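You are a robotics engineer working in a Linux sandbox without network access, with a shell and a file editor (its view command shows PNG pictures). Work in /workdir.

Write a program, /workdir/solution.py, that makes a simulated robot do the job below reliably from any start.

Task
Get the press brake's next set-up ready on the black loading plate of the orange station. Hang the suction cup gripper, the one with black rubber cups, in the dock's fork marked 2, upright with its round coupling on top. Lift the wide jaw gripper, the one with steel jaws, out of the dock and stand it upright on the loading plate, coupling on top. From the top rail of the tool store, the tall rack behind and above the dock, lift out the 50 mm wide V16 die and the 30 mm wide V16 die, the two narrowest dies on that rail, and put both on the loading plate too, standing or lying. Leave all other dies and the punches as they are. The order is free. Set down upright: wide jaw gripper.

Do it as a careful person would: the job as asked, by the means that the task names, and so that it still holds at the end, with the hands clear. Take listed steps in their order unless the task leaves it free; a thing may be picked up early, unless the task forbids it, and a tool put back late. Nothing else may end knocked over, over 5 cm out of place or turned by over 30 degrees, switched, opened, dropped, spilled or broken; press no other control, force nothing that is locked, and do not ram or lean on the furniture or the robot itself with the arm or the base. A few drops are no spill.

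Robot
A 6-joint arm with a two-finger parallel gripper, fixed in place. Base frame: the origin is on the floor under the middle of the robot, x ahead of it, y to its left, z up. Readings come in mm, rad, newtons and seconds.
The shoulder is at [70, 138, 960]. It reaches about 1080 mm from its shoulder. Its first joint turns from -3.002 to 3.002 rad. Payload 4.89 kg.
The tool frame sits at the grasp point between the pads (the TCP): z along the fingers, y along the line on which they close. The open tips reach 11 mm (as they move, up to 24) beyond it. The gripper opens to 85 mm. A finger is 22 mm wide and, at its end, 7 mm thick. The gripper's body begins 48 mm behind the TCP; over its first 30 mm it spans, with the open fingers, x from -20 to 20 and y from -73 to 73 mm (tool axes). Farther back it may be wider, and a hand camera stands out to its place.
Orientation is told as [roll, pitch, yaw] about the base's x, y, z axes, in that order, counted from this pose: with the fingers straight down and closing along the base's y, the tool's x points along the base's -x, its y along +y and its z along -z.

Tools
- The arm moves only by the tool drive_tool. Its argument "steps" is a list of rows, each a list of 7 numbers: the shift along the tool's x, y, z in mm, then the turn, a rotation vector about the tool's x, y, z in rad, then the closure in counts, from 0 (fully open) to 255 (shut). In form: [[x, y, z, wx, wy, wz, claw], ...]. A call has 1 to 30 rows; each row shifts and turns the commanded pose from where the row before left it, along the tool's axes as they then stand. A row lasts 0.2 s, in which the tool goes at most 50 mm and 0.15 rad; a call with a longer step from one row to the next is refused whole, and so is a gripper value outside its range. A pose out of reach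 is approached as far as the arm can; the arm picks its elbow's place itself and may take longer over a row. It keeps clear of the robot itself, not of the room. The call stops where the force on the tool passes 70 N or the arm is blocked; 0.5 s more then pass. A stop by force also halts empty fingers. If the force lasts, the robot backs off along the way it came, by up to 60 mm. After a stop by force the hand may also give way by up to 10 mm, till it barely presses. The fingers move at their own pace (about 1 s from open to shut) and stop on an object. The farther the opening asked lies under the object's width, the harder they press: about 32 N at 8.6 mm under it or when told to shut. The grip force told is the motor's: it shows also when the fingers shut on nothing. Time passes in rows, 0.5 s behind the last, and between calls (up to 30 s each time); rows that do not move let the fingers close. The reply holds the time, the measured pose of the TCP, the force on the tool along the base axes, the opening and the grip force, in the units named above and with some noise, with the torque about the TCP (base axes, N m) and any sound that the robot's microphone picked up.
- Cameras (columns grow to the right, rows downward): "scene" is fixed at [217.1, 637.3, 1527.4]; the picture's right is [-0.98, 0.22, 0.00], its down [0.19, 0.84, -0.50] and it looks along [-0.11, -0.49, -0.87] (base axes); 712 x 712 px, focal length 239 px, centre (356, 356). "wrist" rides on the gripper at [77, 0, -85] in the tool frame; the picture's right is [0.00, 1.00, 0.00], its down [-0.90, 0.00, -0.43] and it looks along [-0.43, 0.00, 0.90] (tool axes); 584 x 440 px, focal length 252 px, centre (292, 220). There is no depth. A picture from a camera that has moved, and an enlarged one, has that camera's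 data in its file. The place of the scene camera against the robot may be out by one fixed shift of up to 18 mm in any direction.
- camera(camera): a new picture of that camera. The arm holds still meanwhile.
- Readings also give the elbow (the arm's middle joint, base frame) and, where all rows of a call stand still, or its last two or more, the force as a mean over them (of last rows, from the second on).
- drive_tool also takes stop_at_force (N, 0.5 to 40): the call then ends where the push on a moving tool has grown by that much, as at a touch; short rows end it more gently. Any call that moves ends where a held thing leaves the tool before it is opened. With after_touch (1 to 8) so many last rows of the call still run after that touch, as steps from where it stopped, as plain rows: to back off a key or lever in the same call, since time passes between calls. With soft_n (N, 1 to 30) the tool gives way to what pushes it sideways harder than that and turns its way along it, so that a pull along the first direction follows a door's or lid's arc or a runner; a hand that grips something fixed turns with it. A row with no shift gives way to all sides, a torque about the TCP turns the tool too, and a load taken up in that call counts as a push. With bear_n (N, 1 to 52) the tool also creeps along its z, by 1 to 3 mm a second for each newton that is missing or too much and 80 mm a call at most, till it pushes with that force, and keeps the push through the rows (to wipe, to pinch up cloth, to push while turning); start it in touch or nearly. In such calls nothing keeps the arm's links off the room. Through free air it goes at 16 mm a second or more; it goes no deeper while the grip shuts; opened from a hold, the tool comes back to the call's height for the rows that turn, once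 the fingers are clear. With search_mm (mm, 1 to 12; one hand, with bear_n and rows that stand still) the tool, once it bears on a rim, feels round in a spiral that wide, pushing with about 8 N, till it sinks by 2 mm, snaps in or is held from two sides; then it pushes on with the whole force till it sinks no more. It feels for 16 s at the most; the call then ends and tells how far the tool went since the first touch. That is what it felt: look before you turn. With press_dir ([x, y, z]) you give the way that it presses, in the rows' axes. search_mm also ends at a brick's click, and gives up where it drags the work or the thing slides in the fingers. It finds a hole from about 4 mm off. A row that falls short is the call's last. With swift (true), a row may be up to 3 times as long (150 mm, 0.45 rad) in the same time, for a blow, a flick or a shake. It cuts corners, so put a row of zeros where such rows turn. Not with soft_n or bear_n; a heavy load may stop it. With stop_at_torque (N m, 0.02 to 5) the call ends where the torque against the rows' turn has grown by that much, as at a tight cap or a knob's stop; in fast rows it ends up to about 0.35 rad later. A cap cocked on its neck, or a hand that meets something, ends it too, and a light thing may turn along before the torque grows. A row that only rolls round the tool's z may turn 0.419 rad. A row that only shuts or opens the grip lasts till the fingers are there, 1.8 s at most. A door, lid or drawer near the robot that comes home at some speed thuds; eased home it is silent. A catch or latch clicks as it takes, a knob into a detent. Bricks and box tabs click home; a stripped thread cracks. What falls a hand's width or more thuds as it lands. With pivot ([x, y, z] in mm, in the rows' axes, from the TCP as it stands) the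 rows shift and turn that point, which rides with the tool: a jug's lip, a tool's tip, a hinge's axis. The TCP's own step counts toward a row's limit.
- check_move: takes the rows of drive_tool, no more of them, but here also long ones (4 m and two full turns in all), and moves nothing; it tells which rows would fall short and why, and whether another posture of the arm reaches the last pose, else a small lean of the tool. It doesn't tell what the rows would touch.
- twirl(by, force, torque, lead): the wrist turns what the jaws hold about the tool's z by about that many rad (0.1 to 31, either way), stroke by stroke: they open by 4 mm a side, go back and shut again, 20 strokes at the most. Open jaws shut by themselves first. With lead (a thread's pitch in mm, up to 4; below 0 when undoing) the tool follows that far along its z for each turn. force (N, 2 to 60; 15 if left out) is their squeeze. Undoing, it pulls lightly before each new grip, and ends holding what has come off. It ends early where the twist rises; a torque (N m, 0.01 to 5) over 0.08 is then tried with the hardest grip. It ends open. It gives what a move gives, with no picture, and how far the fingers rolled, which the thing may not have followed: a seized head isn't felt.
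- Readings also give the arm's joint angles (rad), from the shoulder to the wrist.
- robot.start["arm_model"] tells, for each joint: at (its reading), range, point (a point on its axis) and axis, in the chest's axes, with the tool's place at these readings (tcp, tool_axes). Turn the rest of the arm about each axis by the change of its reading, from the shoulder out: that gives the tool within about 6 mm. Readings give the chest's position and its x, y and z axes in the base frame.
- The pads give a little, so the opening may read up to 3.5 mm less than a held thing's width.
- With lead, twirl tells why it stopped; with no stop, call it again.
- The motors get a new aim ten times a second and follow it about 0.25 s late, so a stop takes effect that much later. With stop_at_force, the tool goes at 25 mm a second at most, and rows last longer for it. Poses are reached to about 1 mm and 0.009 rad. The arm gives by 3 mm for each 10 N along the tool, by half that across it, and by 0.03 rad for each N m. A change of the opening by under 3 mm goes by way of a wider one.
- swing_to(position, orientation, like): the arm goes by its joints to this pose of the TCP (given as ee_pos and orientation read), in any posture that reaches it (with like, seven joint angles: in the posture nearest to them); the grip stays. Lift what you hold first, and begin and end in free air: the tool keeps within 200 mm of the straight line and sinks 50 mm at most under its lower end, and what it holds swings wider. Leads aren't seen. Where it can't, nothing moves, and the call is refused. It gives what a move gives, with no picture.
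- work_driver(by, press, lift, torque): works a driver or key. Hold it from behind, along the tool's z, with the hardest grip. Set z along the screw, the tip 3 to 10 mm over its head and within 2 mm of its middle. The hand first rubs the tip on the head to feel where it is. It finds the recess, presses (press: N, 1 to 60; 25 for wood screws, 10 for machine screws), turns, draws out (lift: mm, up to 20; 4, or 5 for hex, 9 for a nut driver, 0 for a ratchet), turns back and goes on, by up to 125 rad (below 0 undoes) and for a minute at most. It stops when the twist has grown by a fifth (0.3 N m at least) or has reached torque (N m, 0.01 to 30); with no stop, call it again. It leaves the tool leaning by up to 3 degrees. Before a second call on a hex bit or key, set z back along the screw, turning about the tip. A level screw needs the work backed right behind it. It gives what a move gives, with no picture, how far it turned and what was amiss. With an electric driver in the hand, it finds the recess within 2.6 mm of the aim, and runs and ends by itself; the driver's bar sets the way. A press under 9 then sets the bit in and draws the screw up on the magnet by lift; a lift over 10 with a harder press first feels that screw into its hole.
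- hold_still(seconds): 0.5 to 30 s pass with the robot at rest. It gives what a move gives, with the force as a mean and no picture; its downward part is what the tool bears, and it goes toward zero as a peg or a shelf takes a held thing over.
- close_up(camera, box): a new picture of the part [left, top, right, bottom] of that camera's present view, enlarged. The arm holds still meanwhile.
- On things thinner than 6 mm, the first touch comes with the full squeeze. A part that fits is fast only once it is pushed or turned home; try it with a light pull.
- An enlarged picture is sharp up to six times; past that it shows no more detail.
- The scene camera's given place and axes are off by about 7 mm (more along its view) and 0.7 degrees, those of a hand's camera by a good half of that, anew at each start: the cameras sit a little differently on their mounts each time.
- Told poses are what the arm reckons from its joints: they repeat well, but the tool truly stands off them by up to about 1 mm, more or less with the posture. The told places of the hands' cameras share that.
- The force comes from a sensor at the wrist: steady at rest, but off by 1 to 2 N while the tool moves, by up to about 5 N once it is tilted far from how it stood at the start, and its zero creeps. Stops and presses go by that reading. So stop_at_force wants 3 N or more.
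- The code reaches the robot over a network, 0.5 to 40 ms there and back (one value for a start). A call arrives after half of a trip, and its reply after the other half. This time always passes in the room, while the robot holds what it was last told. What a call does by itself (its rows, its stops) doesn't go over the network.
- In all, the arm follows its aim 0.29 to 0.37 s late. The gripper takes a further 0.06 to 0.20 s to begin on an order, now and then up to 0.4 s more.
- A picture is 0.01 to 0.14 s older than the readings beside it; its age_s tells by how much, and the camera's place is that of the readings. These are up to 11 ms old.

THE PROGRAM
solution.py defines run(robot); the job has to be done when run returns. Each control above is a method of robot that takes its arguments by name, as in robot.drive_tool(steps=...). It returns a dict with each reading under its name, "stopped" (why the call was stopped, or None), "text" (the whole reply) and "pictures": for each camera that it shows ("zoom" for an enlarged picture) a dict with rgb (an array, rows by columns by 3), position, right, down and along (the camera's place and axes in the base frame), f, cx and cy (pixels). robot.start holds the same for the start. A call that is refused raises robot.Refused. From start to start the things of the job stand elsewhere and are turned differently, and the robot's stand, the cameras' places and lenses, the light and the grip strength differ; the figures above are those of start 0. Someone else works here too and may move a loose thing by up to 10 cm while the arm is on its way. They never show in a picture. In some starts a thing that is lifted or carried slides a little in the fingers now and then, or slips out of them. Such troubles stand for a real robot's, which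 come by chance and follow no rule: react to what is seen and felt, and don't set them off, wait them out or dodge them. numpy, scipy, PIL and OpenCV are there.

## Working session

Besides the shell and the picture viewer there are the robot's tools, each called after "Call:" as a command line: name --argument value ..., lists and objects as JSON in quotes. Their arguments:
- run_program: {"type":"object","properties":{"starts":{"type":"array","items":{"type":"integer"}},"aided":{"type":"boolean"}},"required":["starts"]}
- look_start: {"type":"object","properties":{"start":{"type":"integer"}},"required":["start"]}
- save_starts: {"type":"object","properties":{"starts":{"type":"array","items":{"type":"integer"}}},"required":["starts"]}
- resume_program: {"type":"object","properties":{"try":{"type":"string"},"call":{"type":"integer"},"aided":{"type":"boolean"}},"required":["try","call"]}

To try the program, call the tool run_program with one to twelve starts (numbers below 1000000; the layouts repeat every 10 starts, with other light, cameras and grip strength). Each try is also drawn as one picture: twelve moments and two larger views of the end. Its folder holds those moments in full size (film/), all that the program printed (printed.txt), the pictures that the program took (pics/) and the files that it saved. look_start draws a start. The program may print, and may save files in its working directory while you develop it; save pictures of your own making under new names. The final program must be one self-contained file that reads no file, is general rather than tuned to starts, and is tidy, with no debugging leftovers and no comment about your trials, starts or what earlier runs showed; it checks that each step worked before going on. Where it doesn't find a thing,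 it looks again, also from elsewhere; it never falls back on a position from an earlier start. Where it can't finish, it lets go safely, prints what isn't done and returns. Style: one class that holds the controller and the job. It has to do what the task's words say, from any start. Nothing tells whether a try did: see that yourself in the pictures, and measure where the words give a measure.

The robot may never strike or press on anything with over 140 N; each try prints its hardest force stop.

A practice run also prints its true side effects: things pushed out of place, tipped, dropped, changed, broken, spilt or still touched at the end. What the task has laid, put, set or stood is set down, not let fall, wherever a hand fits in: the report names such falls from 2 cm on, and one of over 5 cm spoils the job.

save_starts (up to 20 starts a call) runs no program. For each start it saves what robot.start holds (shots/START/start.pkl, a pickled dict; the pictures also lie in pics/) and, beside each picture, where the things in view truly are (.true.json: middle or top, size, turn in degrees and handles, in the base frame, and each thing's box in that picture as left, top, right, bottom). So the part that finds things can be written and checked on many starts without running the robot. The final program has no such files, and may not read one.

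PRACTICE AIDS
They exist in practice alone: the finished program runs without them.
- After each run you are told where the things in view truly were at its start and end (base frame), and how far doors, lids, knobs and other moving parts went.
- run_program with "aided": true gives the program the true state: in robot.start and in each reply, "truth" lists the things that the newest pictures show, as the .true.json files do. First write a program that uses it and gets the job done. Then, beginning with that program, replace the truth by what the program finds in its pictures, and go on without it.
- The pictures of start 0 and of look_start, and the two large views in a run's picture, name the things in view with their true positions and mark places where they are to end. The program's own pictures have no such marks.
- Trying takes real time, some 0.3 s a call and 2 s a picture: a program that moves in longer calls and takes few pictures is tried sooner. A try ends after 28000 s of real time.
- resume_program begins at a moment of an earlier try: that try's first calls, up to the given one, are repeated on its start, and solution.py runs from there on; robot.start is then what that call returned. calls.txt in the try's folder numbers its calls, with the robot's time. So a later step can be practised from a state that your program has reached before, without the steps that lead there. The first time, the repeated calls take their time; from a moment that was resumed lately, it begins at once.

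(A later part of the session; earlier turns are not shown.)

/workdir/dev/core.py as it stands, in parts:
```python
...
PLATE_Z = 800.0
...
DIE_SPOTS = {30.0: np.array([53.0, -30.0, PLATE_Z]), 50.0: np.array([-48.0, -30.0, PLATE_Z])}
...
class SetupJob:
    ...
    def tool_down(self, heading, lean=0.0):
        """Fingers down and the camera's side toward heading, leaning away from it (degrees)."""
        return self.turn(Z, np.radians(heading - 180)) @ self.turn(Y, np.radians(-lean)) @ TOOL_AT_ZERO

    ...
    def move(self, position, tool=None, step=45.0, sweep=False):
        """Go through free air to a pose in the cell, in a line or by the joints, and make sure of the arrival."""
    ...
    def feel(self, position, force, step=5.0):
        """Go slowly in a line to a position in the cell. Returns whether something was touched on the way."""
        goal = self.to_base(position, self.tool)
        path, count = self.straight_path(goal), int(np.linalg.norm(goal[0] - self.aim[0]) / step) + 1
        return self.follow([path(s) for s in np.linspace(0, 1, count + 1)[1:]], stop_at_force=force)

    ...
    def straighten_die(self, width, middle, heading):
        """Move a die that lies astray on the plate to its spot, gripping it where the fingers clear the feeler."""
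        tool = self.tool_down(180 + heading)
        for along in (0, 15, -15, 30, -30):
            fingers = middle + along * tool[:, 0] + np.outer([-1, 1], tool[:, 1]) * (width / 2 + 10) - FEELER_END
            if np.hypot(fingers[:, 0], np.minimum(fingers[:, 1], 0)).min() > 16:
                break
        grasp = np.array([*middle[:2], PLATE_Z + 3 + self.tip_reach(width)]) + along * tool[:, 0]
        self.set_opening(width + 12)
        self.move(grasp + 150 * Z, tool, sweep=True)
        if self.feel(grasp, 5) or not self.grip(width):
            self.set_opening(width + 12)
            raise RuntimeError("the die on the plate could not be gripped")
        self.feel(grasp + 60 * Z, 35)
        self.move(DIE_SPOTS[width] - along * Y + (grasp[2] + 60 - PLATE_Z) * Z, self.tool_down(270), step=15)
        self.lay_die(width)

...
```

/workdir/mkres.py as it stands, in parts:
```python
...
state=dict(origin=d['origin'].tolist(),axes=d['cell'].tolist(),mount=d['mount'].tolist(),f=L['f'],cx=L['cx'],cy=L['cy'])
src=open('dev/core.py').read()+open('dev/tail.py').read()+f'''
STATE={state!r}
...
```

```bash
cd /workdir; cut -c1-200 runs/045_start52/log.txt | sed -n '14,50p'; grep -n "straighten\|lay_die\|die down" runs/045_start52/log.txt | tail -14 | cut -c1-200
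```

```text
  pic 2 wrist 396
    lying 50.0 0.94 (array([-47. , -28.5, 828. ]), 90)
    lying 30.0 0.91 (array([ 61. ,  -4.5, 828. ]), 90)
 448.5 rest/set_opening/straighten_die            [  24.5  -68.1 1012. ] e [-0.4 -0.4 -0. ] F [0.  0.3 0.2] T [-0.05  0.   -0.01] w 42.1 0.1  
 450.4 move/straighten_die                        [ 60.5 -34.8 975.9] e [-0.5 -0.3 -0.4] F [-0.1  0.1  0.6] T [-0.01 -0.02  0.02] w 42.1 0.1  
 457.1 feel/straighten_die/experiment             [ 60.  -34.6 825.5] e [-1.  -0.1 -0.8] F [-0.1  0.2  0.6] T [-0.06 -0.01  0.02] w 42.1 0.1  
 458.8 rest/set_opening/grip                      [ 60.2 -34.8 825.9] e [-0.8 -0.3 -0.4] F [0.8 0.1 0.7] T [0.22 0.01 0.06] w 29.9 32.9  
SLIP 462.0 [ 61. -35. 887.] None
 463.0 rest/recover/experiment                    [ 60.3 -35.1 885.8] e [0. 0. 0.] F [-0.2  0.1  0.7] T [-0.03 -0.01  0.01] w 0.0 25.6 stopped in row 3: the held thing left the tool; the commanded pos
 467.1 feel/recover/experiment                    [ 59.9 -34.9 965.7] e [-0.4  0.2 -0.1] F [ 0.1  0.3 -0.5] T [-0.06  0.03 -0.01] w 0.0 26.3  
 469.0 move/rise                                  [  59.1  -35.  1050.5] e [-0.8 -0.1  0.5] F [-0.4 -0.2 -0.8] T [ 0.01 -0.06  0.01] w 0.0 26.4  
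 471.5 rest/set_opening/recover                   [  59.1  -35.  1050.5] e [-0.8 -0.1  0.5] F [-0.4  0.1 -0.8] T [-0.02 -0.05  0.01] w 84.9 0.0  
 473.4 move/view_from                             [  24.7  -67.6 1012. ] e [-0.2  0.1 -0. ] F [-0.3  0.1  0.1] T [-0.02 -0.03  0.01] w 84.9 0.1  
  pic 3 wrist 397
    lying 50.0 0.94 (array([-47. , -28.5, 828. ]), 90)
    lying 30.0 0.92 (array([ 41.5, -10.5, 828. ]), 86)
 476.0 rest/set_opening/straighten_die            [  24.7  -67.6 1012. ] e [-0.2  0.1 -0. ] F [-0.5  0.6 -0.2] T [-0.1  -0.06  0.01] w 42.3 0.1  
 477.9 move/straighten_die                        [ 41.1 -10.4 975.8] e [-0.4  0.1 -0.5] F [-0.2 -0.5  0.3] T [ 0.06 -0.03  0.02] w 42.3 0.1  
 484.5 feel/straighten_die/experiment             [ 42.2 -10.6 825.7] e [ 0.7 -0.1 -0.6] F [-0.2 -0.2  1. ] T [ 0.01 -0.02  0.02] w 42.3 0.1  
 486.2 rest/set_opening/grip                      [ 41.9 -10.6 825.6] e [ 0.4 -0.1 -0.7] F [-1.4  0.1  0.8] T [-0.15 -0.01  0.04] w 29.9 32.4  
 489.5 feel/straighten_die/experiment             [ 42.2 -10.3 885.5] e [ 0.7  0.2 -0.8] F [-0.4 -0.3 -9.9] T [-0.01 -0.05  0.  ] w 29.9 32.9  
 492.2 move/straighten_die                        [ 90.5 -75.1 885.5] e [ 0.5 -0.1 -0.8] F [-0.8  0.4 -8.6] T [-0.13 -0.11  0.01] w 29.9 32.4  
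 498.1 move/lay                                   [ 90.2 -74.8 885.7] e [-0.3  0.3  0.2] F [-0.4  0.3 -9.1] T [-0.07 -0.07  0.02] w 29.9 32.7  
 506.5 feel/lay_die/lay                           [ 90.7 -75.4 826.5] e [0. 0. 0.] F [-0.2 -0.9 -6.4] T [-0.01 -0.13 -0.02] w 29.9 32.0 stopped in row 6: the force on the tool changed by as much as wa
    die down [ 90.72 -75.37 826.54]
 508.8 rest/set_opening/lay_die                   [ 90.9 -75.3 826.6] e [0.2 0.1 0.1] F [ 0.1 -0.   0. ] T [-0.03  0.03  0.01] w 40.7 0.0  
 511.1 move/lay_die                               [ 89.9 -75.1 876.3] e [-1.   0.2 -0.3] F [-0.3  0.1 -0.2] T [-0.03 -0.04  0.01] w 40.7 0.1  
 513.4 move/rise                                  [  88.5  -74.4 1049.9] e [-1.4  0.7 -0.1] F [-0.3 -0.1 -0.3] T [-0.01 -0.04  0.  ] w 40.7 0.1  
 515.5 rest/set_opening/lay_die                   [  88.4  -74.5 1049.8] e [-1.5  0.6 -0.2] F [-0.4 -0.2 -0.3] T [-0.01 -0.06  0.  ] w 85.1 0.1  
 518.6 move/view_from                             [  23.8  -67.9 1011.4] e [-1.1 -0.2 -0.6] F [ 0.1 -0.5  0.6] T [0.03 0.03 0.01] w 85.1 0.0  
  pic 4 wrist 396
    lying 50.0 0.94 (array([-47. , -28.5, 828. ]), 90)
    lying 30.0 0.86 (array([ 82. , -70.5, 828. ]), 146)
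 520.8 move/rise                                  [  22.5  -67.6 1049.5] e [-1.3  0.3 -0.5] F [ 0.2 -0.5 -0.4] T [0.06 0.04 0.01] w 85.1 0.0  
 523.4 move/view_from                             [  14.8  -15.7 1115.1] e [-1.   0.  -0.2] F [-0.2  0.1 -0.2] T [-0.01 -0.02  0.03] w 85.1 0.1  
  pic 5 wrist 302
    coupling 0.86 [  6.6  75.2 922. ]
38:    die down [ 90.72 -75.37 826.54]
39: 508.8 rest/set_opening/lay_die                   [ 90.9 -75.3 826.6] e [0.2 0.1 0.1] F [ 0.1 -0.   0. ] T [-0.03  0.03  0.01] w 40.7 0.0  
40: 511.1 move/lay_die                               [ 89.9 -75.1 876.3] e [-1.   0.2 -0.3] F [-0.3  0.1 -0.2] T [-0.03 -0.04  0.01] w 40.7 0.1  
42: 515.5 rest/set_opening/lay_die                   [  88.4  -74.5 1049.8] e [-1.5  0.6 -0.2] F [-0.4 -0.2 -0.3] T [-0.01 -0.06  0.  ] w 85.1 0.1  
72: 557.4 rest/set_opening/straighten_die            [  23.2  -67.5 1012.6] e [-1.7  0.2  0.6] F [-0.5 -0.2  0. ] T [ 0.01 -0.05  0.01] w 43.2 0.0  
73: 560.5 move/straighten_die                        [ 80.9 -70.7 976.6] e [-1.1 -0.2  0.3] F [-0.6  0.  -0.2] T [-0.03 -0.07  0.01] w 43.2 0.1  
74: 567.2 feel/straighten_die/load_dies              [ 80.9 -70.6 827.1] e [-1.1 -0.1  0.8] F [-0.3 -0.2  0.9] T [-0.   -0.03  0.01] w 43.2 0.0  
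76: 572.4 feel/straighten_die/load_dies              [ 81.5 -70.7 886.3] e [-0.5 -0.2  0. ] F [-0.5 -0.5 -9.6] T [ 0.11 -0.    0.  ] w 29.9 32.8  
77: 578.3 move/straighten_die                        [ 52.2 -30.  886.1] e [-0.8 -0.  -0.2] F [ 0.5 -0.5 -9.1] T [0.12 0.07 0.01] w 29.9 32.8  
78: 586.4 feel/lay_die/straighten_die                [ 52.5 -29.8 827.5] e [0. 0. 0.] F [ 0.4 -0.6 -7.6] T [ 0.17  0.01 -0.03] w 29.9 32.7 stopped in row 4: the force on the tool changed by as much as
79:    die down [ 52.5  -29.81 827.54]
80: 587.8 rest/set_opening/lay_die                   [ 53.  -29.8 827.9] e [ 0.5 -0.   0.4] F [-0.3 -0.2 -0.4] T [ 0.02 -0.04  0.  ] w 40.7 0.0  
81: 590.1 move/lay_die                               [ 52.9 -29.7 877.9] e [-0.1  0.1  0. ] F [-0.1  0.2 -0.9] T [-0.04 -0.01  0.01] w 40.7 0.2  
83: 594.5 rest/set_opening/lay_die                   [  52.1  -30.1 1050.1] e [-0.8 -0.4  0.1] F [-0.6 -0.3 -0.6] T [ 0.04 -0.08  0.  ] w 85.1 0.0  
```

```bash
cd /workdir; python3 - <<'E'
s=open('dev/core.py').read()
s=s.replace('''        self.feel(grasp + 60 * Z, 35)
        self.move(DIE_SPOTS[width] - along * Y + (grasp[2] + 60 - PLATE_Z) * Z, self.tool_down(270), step=15)
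''','''        lifted = grasp + (4 if along else 60) * Z  # held off its middle, a die would swing out of the fingers
        self.feel(lifted, 35)
        self.move([*(DIE_SPOTS[width] - along * Y)[:2], lifted[2]], self.tool_down(270), step=10)
''')
open('dev/core.py','w').write(s)
E
cp dev/core.py dev/core_v4.py; cat dev/core.py dev/tail.py > solution.py
```

```text
(no output)
```

Call:
run_program --starts '[62,63,64,66,67,68,69,70,71,73,75,85]'

```text
start 62: the program ran to its end; ended at 458 s after 253 calls; force stops 0; side effects: none; picture: runs/046_start62/film.png
truly, at the start (base frame, mm): suction cup gripper middle [725.0, 314.0, 867.0], turned -163.0 degrees; second gripper fork top [394.0, -432.0, 668.0], turned 180.0 degrees; wide jaw gripper middle [545.0, -432.0, 735.0], turned -180.0 degrees; black loading plate top [700.0, 260.0, 800.0], turned 180.0 degrees; vee-sixteen die middle [345.0, -780.0, 1415.0], turned 180.0 degrees; vee-sixteen die middle [284.0, -780.0, 1415.0], turned 180.0 degrees; vee-twenty die middle [423.0, -780.0, 1151.0], turned 180.0 degrees; vee-twenty die middle [346.0, -780.0, 1151.0], turned 180.0 degrees; vee-twenty die middle [310.0, -780.0, 1151.0], turned 180.0 degrees
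truly, at the end (base frame, mm): suction cup gripper middle [394.0, -432.0, 735.0], turned 136.0 degrees; second gripper fork top [394.0, -432.0, 668.0], turned 180.0 degrees; wide jaw gripper middle [706.0, 341.0, 867.0], turned -90.0 degrees; black loading plate top [700.0, 260.0, 800.0], turned 180.0 degrees; vee-sixteen die middle [651.0, 235.0, 814.0], turned -180.0 degrees; vee-sixteen die middle [752.0, 235.0, 814.0], turned -180.0 degrees; thickness feeler arm middle [792.0, 366.0, 808.0], turned to -0.0 degrees (shut 0.0, open 40.0)
truly, parts that move: thickness feeler arm turns from 0 (shut) to 40 (open) degrees: -0 at the start, -0 to -0 on the way, -0 at the end
The set-up is ready.

start 63: the program ran to its end; ended at 466 s after 254 calls; force stops 0; side effects: none; picture: runs/046_start63/film.png
truly, at the start (base frame, mm): suction cup gripper middle [132.0, 542.0, 867.0], turned -132.0 degrees; second gripper fork top [372.0, -168.0, 668.0], turned -135.0 degrees; wide jaw gripper middle [479.0, -62.0, 735.0], turned -135.0 degrees
truly, at the end (base frame, mm): suction cup gripper middle [373.0, -168.0, 735.0], turned 168.0 degrees; wide jaw gripper middle [48.0, 600.0, 867.0], turned -45.0 degrees; black loading plate top [99.0, 537.0, 800.0], turned -135.0 degrees; vee-sixteen die middle [84.0, 486.0, 814.0], turned -135.0 degrees; vee-sixteen die middle [155.0, 559.0, 814.0], turned -135.0 degrees; thickness feeler arm middle [89.0, 677.0, 808.0], turned to -0.0 degrees (shut 0.0, open 40.0)
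truly, parts that move: thickness feeler arm turns from 0 (shut) to 40 (open) degrees: -0 at the start, -0 to -0 on the way, -0 at the end; tool lift slides from 0 (shut) to 420 (open) mm: -0 at the start, -0 to -0 on the way, -0 at the end
The set-up is ready.

start 64: the program ran to its end; ended at 470 s after 268 calls; force stops 0; side effects: none; picture: runs/046_start64/film.png
truly, at the start (base frame, mm): suction cup gripper middle [186.0, 746.0, 867.0], turned -139.0 degrees; second gripper fork top [549.0, 9.0, 668.0], turned -135.0 degrees; wide jaw gripper middle [655.0, 115.0, 735.0], turned -135.0 degrees; black loading plate top [276.0, 714.0, 800.0], turned -135.0 degrees; vee-twenty die middle [816.0, -217.0, 1151.0], turned -135.0 degrees; vee-twenty die middle [888.0, -144.0, 1151.0], turned -135.0 degrees; vee-twenty die middle [736.0, -297.0, 1151.0], turned -135.0 degrees; vee-twenty die middle [718.0, -314.0, 1151.0], turned -135.0 degrees
truly, at the end (base frame, mm): wide jaw gripper middle [223.0, 776.0, 867.0], turned -45.0 degrees; black loading plate top [276.0, 714.0, 800.0], turned -135.0 degrees; vee-sixteen die middle [261.0, 663.0, 814.0], turned -135.0 degrees; vee-sixteen die middle [331.0, 734.0, 814.0], turned -135.0 degrees; thickness feeler arm middle [266.0, 854.0, 808.0], turned to -0.0 degrees (shut 0.0, open 40.0)
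truly, parts that move: thickness feeler arm turns from 0 (shut) to 40 (open) degrees: -0 at the start, -0 to -0 on the way, -0 at the end; tool lift slides from 0 (shut) to 420 (open) mm: -0 at the start, -0 to -0 on the way, -0 at the end
The set-up is ready.

start 66: the program ran to its end; ended at 164 s after 122 calls; force stops 0; side effects: gripper tipped; picture: runs/046_start66/film.png
truly, at the start (base frame, mm): suction cup gripper middle [303.0, 754.0, 867.0], turned -20.0 degrees; second gripper fork top [584.0, -27.0, 668.0], turned -135.0 degrees; wide jaw gripper middle [691.0, 80.0, 735.0], turned -135.0 degrees; black loading plate top [311.0, 679.0, 800.0], turned -135.0 degrees; vee-sixteen die middle [795.0, -308.0, 1415.0], turned -135.0 degrees
truly, at the end (base frame, mm): suction cup gripper middle [297.0, 680.0, 834.0], turned 17.0 degrees; second gripper fork top [584.0, -27.0, 668.0], turned -135.0 degrees; wide jaw gripper middle [691.0, 80.0, 735.0], turned -135.0 degrees; vee-sixteen die middle [795.0, -308.0, 1415.0], turned -135.0 degrees; vee-sixteen die middle [753.0, -351.0, 1415.0], turned -135.0 degrees; thickness feeler arm middle [301.0, 819.0, 808.0], turned to -0.0 degrees (shut 0.0, open 40.0)
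truly, parts that move: thickness feeler arm turns from 0 (shut) to 40 (open) degrees: -0 at the start, -0 to -0 on the way, -0 at the end; tool lift slides from 0 (shut) to 420 (open) mm: -0 at the start, -0 to -0 on the way, -0 at the end
Trouble: no gripper was found standing on the plate.
Trouble: no gripper was found standing on the plate.
Trouble: no gripper was found standing on the plate.
Trouble: no gripper was found standing on the plate.
Stopped: the plate is not free.
Not done: the suction cup gripper in fork 2; the 30 mm and 50 mm dies on the plate; the wide jaw gripper upright on the plate.

start 67: the program ran to its end; ended at 449 s after 250 calls; force stops 0; side effects: none; picture: runs/046_start67/film.png
truly, at the start (base frame, mm): suction cup gripper middle [244.0, 552.0, 867.0], turned 95.0 degrees; second gripper fork top [513.0, -98.0, 668.0], turned -135.0 degrees; wide jaw gripper middle [620.0, 9.0, 735.0], turned -135.0 degrees; black loading plate top [240.0, 608.0, 800.0], turned -135.0 degrees
truly, at the end (base frame, mm): wide jaw gripper middle [188.0, 670.0, 867.0], turned -38.0 degrees; black loading plate top [240.0, 608.0, 800.0], turned -135.0 degrees; vee-sixteen die middle [219.0, 560.0, 814.0], turned -135.0 degrees; vee-sixteen die middle [293.0, 628.0, 814.0], turned -135.0 degrees; thickness feeler arm middle [230.0, 748.0, 808.0], turned to -0.0 degrees (shut 0.0, open 40.0)
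truly, parts that move: thickness feeler arm turns from 0 (shut) to 40 (open) degrees: -0 at the start, -0 to -0 on the way, -0 at the end; tool lift slides from 0 (shut) to 420 (open) mm: -0 at the start, -0 to -0 on the way, -0 at the end
The set-up is ready.

start 68: the program ran to its end; ended at 487 s after 271 calls; force stops 0; side effects: none; picture: runs/046_start68/film.png
truly, at the start (base frame, mm): suction cup gripper middle [223.0, 611.0, 867.0], turned 25.0 degrees; second gripper fork top [513.0, -98.0, 668.0], turned -135.0 degrees; wide jaw gripper middle [620.0, 9.0, 735.0], turned -135.0 degrees; black loading plate top [240.0, 608.0, 800.0], turned -135.0 degrees; vee-sixteen die middle [725.0, -379.0, 1415.0], turned -135.0 degrees; vee-sixteen die middle [682.0, -421.0, 1415.0], turned -135.0 degrees
truly, at the end (base frame, mm): suction cup gripper middle [514.0, -98.0, 735.0], turned -35.0 degrees; second gripper fork top [513.0, -98.0, 668.0], turned -135.0 degrees; wide jaw gripper middle [187.0, 669.0, 867.0], turned -45.0 degrees; black loading plate top [240.0, 608.0, 800.0], turned -135.0 degrees; vee-sixteen die middle [223.0, 556.0, 814.0], turned -135.0 degrees; vee-sixteen die middle [295.0, 628.0, 814.0], turned -135.0 degrees; thickness feeler arm middle [230.0, 748.0, 808.0], turned to -0.0 degrees (shut 0.0, open 40.0)
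truly, parts that move: thickness feeler arm turns from 0 (shut) to 40 (open) degrees: -0 at the start, -0 to -0 on the way, -0 at the end
Trouble: no gripper was found standing on the plate.
The set-up is ready.

start 69: the program ran to its end; ended at 115 s after 57 calls; force stops 0; side effects: gripper tipped; gripper on the floor; gripper was dropped, not set down; picture: runs/046_start69/film.png
truly, at the start (base frame, mm): suction cup gripper middle [121.0, 667.0, 867.0], turned 140.0 degrees; second gripper fork top [443.0, -98.0, 668.0], turned -135.0 degrees; wide jaw gripper middle [549.0, 9.0, 735.0], turned -135.0 degrees; black loading plate top [170.0, 608.0, 800.0], turned -135.0 degrees
truly, at the end (base frame, mm): suction cup gripper middle [535.0, 379.0, 61.0], turned 122.0 degrees; second gripper fork top [443.0, -98.0, 668.0], turned -135.0 degrees; wide jaw gripper middle [549.0, 9.0, 735.0], turned -135.0 degrees; black loading plate top [170.0, 608.0, 800.0], turned -135.0 degrees; vee-sixteen die middle [654.0, -379.0, 1415.0], turned -135.0 degrees; vee-sixteen die middle [611.0, -421.0, 1415.0], turned -135.0 degrees
truly, parts that move: thickness feeler arm turns from 0 (shut) to 40 (open) degrees: -0 at the start, -0 to -0 on the way, -0 at the end; tool lift slides from 0 (shut) to 420 (open) mm: -0 at the start, -0 to -0 on the way, -0 at the end
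Trouble: the gripper in the hand was not seen.
slip at [  -7. -308.  964.]
Stopped: the held thing slipped out of the fingers.
Not done: the suction cup gripper in fork 2; the 30 mm and 50 mm dies on the plate; the wide jaw gripper upright on the plate.

start 70: the program ran to its end; ended at 483 s after 259 calls; force stops 0; side effects: none; picture: runs/046_start70/film.png
truly, at the start (base frame, mm): suction cup gripper middle [244.0, 607.0, 867.0], turned -162.0 degrees; second gripper fork top [443.0, -98.0, 668.0], turned -135.0 degrees; wide jaw gripper middle [549.0, 9.0, 735.0], turned -135.0 degrees; black loading plate top [170.0, 608.0, 800.0], turned -135.0 degrees; vee-sixteen die middle [654.0, -379.0, 1415.0], turned -135.0 degrees; vee-sixteen die middle [611.0, -421.0, 1415.0], turned -135.0 degrees
truly, at the end (base frame, mm): suction cup gripper middle [443.0, -97.0, 735.0], turned 134.0 degrees; second gripper fork top [443.0, -98.0, 668.0], turned -135.0 degrees; wide jaw gripper middle [116.0, 667.0, 867.0], turned -45.0 degrees; black loading plate top [170.0, 608.0, 800.0], turned -135.0 degrees; vee-sixteen die middle [154.0, 554.0, 814.0], turned -134.0 degrees; vee-sixteen die middle [225.0, 626.0, 814.0], turned -134.0 degrees; thickness feeler arm middle [160.0, 748.0, 808.0], turned to -0.0 degrees (shut 0.0, open 40.0)
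truly, parts that move: thickness feeler arm turns from 0 (shut) to 40 (open) degrees: -0 at the start, -0 to -0 on the way, -0 at the end
The set-up is ready.

start 71: the program ran to its end; ended at 446 s after 241 calls; force stops 0; side effects: none; picture: runs/046_start71/film.png
truly, at the start (base frame, mm): suction cup gripper middle [621.0, 264.0, 867.0], turned 177.0 degrees; second gripper fork top [244.0, -382.0, 668.0], turned 180.0 degrees; wide jaw gripper middle [395.0, -382.0, 735.0], turned 180.0 degrees; black loading plate top [550.0, 310.0, 800.0], turned 180.0 degrees; vee-sixteen die middle [194.0, -730.0, 1415.0], turned 180.0 degrees; vee-sixteen die middle [134.0, -730.0, 1415.0], turned 180.0 degrees; thickness feeler arm middle [642.0, 416.0, 808.0], turned to -0.0 degrees (shut 0.0, open 40.0)
truly, at the end (base frame, mm): suction cup gripper middle [245.0, -382.0, 735.0], turned 117.0 degrees; second gripper fork top [244.0, -382.0, 668.0], turned 180.0 degrees; wide jaw gripper middle [558.0, 389.0, 867.0], turned -90.0 degrees; black loading plate top [550.0, 310.0, 800.0], turned 180.0 degrees; vee-sixteen die middle [503.0, 284.0, 814.0], turned -180.0 degrees; vee-sixteen die middle [604.0, 285.0, 814.0], turned 180.0 degrees; thickness feeler arm middle [642.0, 416.0, 808.0], turned to -0.0 degrees (shut 0.0, open 40.0)
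truly, parts that move: thickness feeler arm turns from 0 (shut) to 40 (open) degrees: -0 at the start, -0 to -0 on the way, -0 at the end; tool lift slides from 0 (shut) to 420 (open) mm: -0 at the start, -0 to -0 on the way, -0 at the end
The set-up is ready.

start 73: the program ran to its end; ended at 460 s after 245 calls; force stops 0; side effects: none; picture: runs/046_start73/film.png
truly, at the start (base frame, mm): suction cup gripper middle [132.0, 542.0, 867.0], turned -132.0 degrees; second gripper fork top [372.0, -168.0, 668.0], turned -135.0 degrees; wide jaw gripper middle [479.0, -62.0, 735.0], turned -135.0 degrees; vee-sixteen die middle [583.0, -449.0, 1415.0], turned -135.0 degrees
truly, at the end (base frame, mm): suction cup gripper middle [373.0, -168.0, 735.0], turned 168.0 degrees; wide jaw gripper middle [49.0, 600.0, 867.0], turned -45.0 degrees; black loading plate top [99.0, 537.0, 800.0], turned -135.0 degrees; vee-sixteen die middle [82.0, 486.0, 814.0], turned -135.0 degrees; vee-sixteen die middle [154.0, 557.0, 814.0], turned -135.0 degrees; thickness feeler arm middle [89.0, 677.0, 808.0], turned to -0.0 degrees (shut 0.0, open 40.0)
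truly, parts that move: thickness feeler arm turns from 0 (shut) to 40 (open) degrees: -0 at the start, -0 to -0 on the way, -0 at the end; tool lift slides from 0 (shut) to 420 (open) mm: -0 at the start, -0 to -0 on the way, -0 at the end
The set-up is ready.

start 75: the program ran to its end; ended at 521 s after 324 calls; force stops 0; side effects: none; picture: runs/046_start75/film.png
truly, at the start (base frame, mm): suction cup gripper middle [766.0, -258.0, 867.0], turned 123.0 degrees; wide jaw gripper middle [115.0, -655.0, 735.0], turned 135.0 degrees; black loading plate top [714.0, -276.0, 800.0], turned 135.0 degrees
truly, at the end (base frame, mm): suction cup gripper middle [9.0, -550.0, 735.0], turned 60.0 degrees; wide jaw gripper middle [776.0, -223.0, 867.0], turned -134.0 degrees; black loading plate top [714.0, -276.0, 800.0], turned 135.0 degrees; vee-sixteen die middle [653.0, -257.0, 814.0], turned 136.0 degrees; vee-sixteen die middle [731.0, -329.0, 814.0], turned 136.0 degrees; thickness feeler arm middle [854.0, -266.0, 808.0], turned to -0.0 degrees (shut 0.0, open 40.0)
truly, parts that move: thickness feeler arm turns from 0 (shut) to 40 (open) degrees: -0 at the start, -0 to -0 on the way, -0 at the end; tool lift slides from 0 (shut) to 420 (open) mm: -0 at the start, -0 to -0 on the way, -0 at the end
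The set-up is ready.

start 85: the program ran to its end; ended at 527 s after 336 calls; force stops 0; side effects: none; picture: runs/046_start85/film.png
truly, at the start (base frame, mm): suction cup gripper middle [766.0, -258.0, 867.0], turned 123.0 degrees; wide jaw gripper middle [115.0, -655.0, 735.0], turned 135.0 degrees; black loading plate top [714.0, -276.0, 800.0], turned 135.0 degrees; thickness feeler arm middle [854.0, -266.0, 808.0], turned to -0.0 degrees (shut 0.0, open 40.0)
truly, at the end (base frame, mm): suction cup gripper middle [8.0, -549.0, 735.0], turned 62.0 degrees; wide jaw gripper middle [777.0, -224.0, 867.0], turned -135.0 degrees; black loading plate top [714.0, -276.0, 800.0], turned 135.0 degrees; vee-sixteen die middle [658.0, -258.0, 814.0], turned 136.0 degrees; vee-sixteen die middle [732.0, -331.0, 814.0], turned 136.0 degrees; thickness feeler arm middle [854.0, -266.0, 808.0], turned to -0.0 degrees (shut 0.0, open 40.0)
truly, parts that move: thickness feeler arm turns from 0 (shut) to 40 (open) degrees: -0 at the start, -0 to -0 on the way, -0 at the end
The set-up is ready.
```

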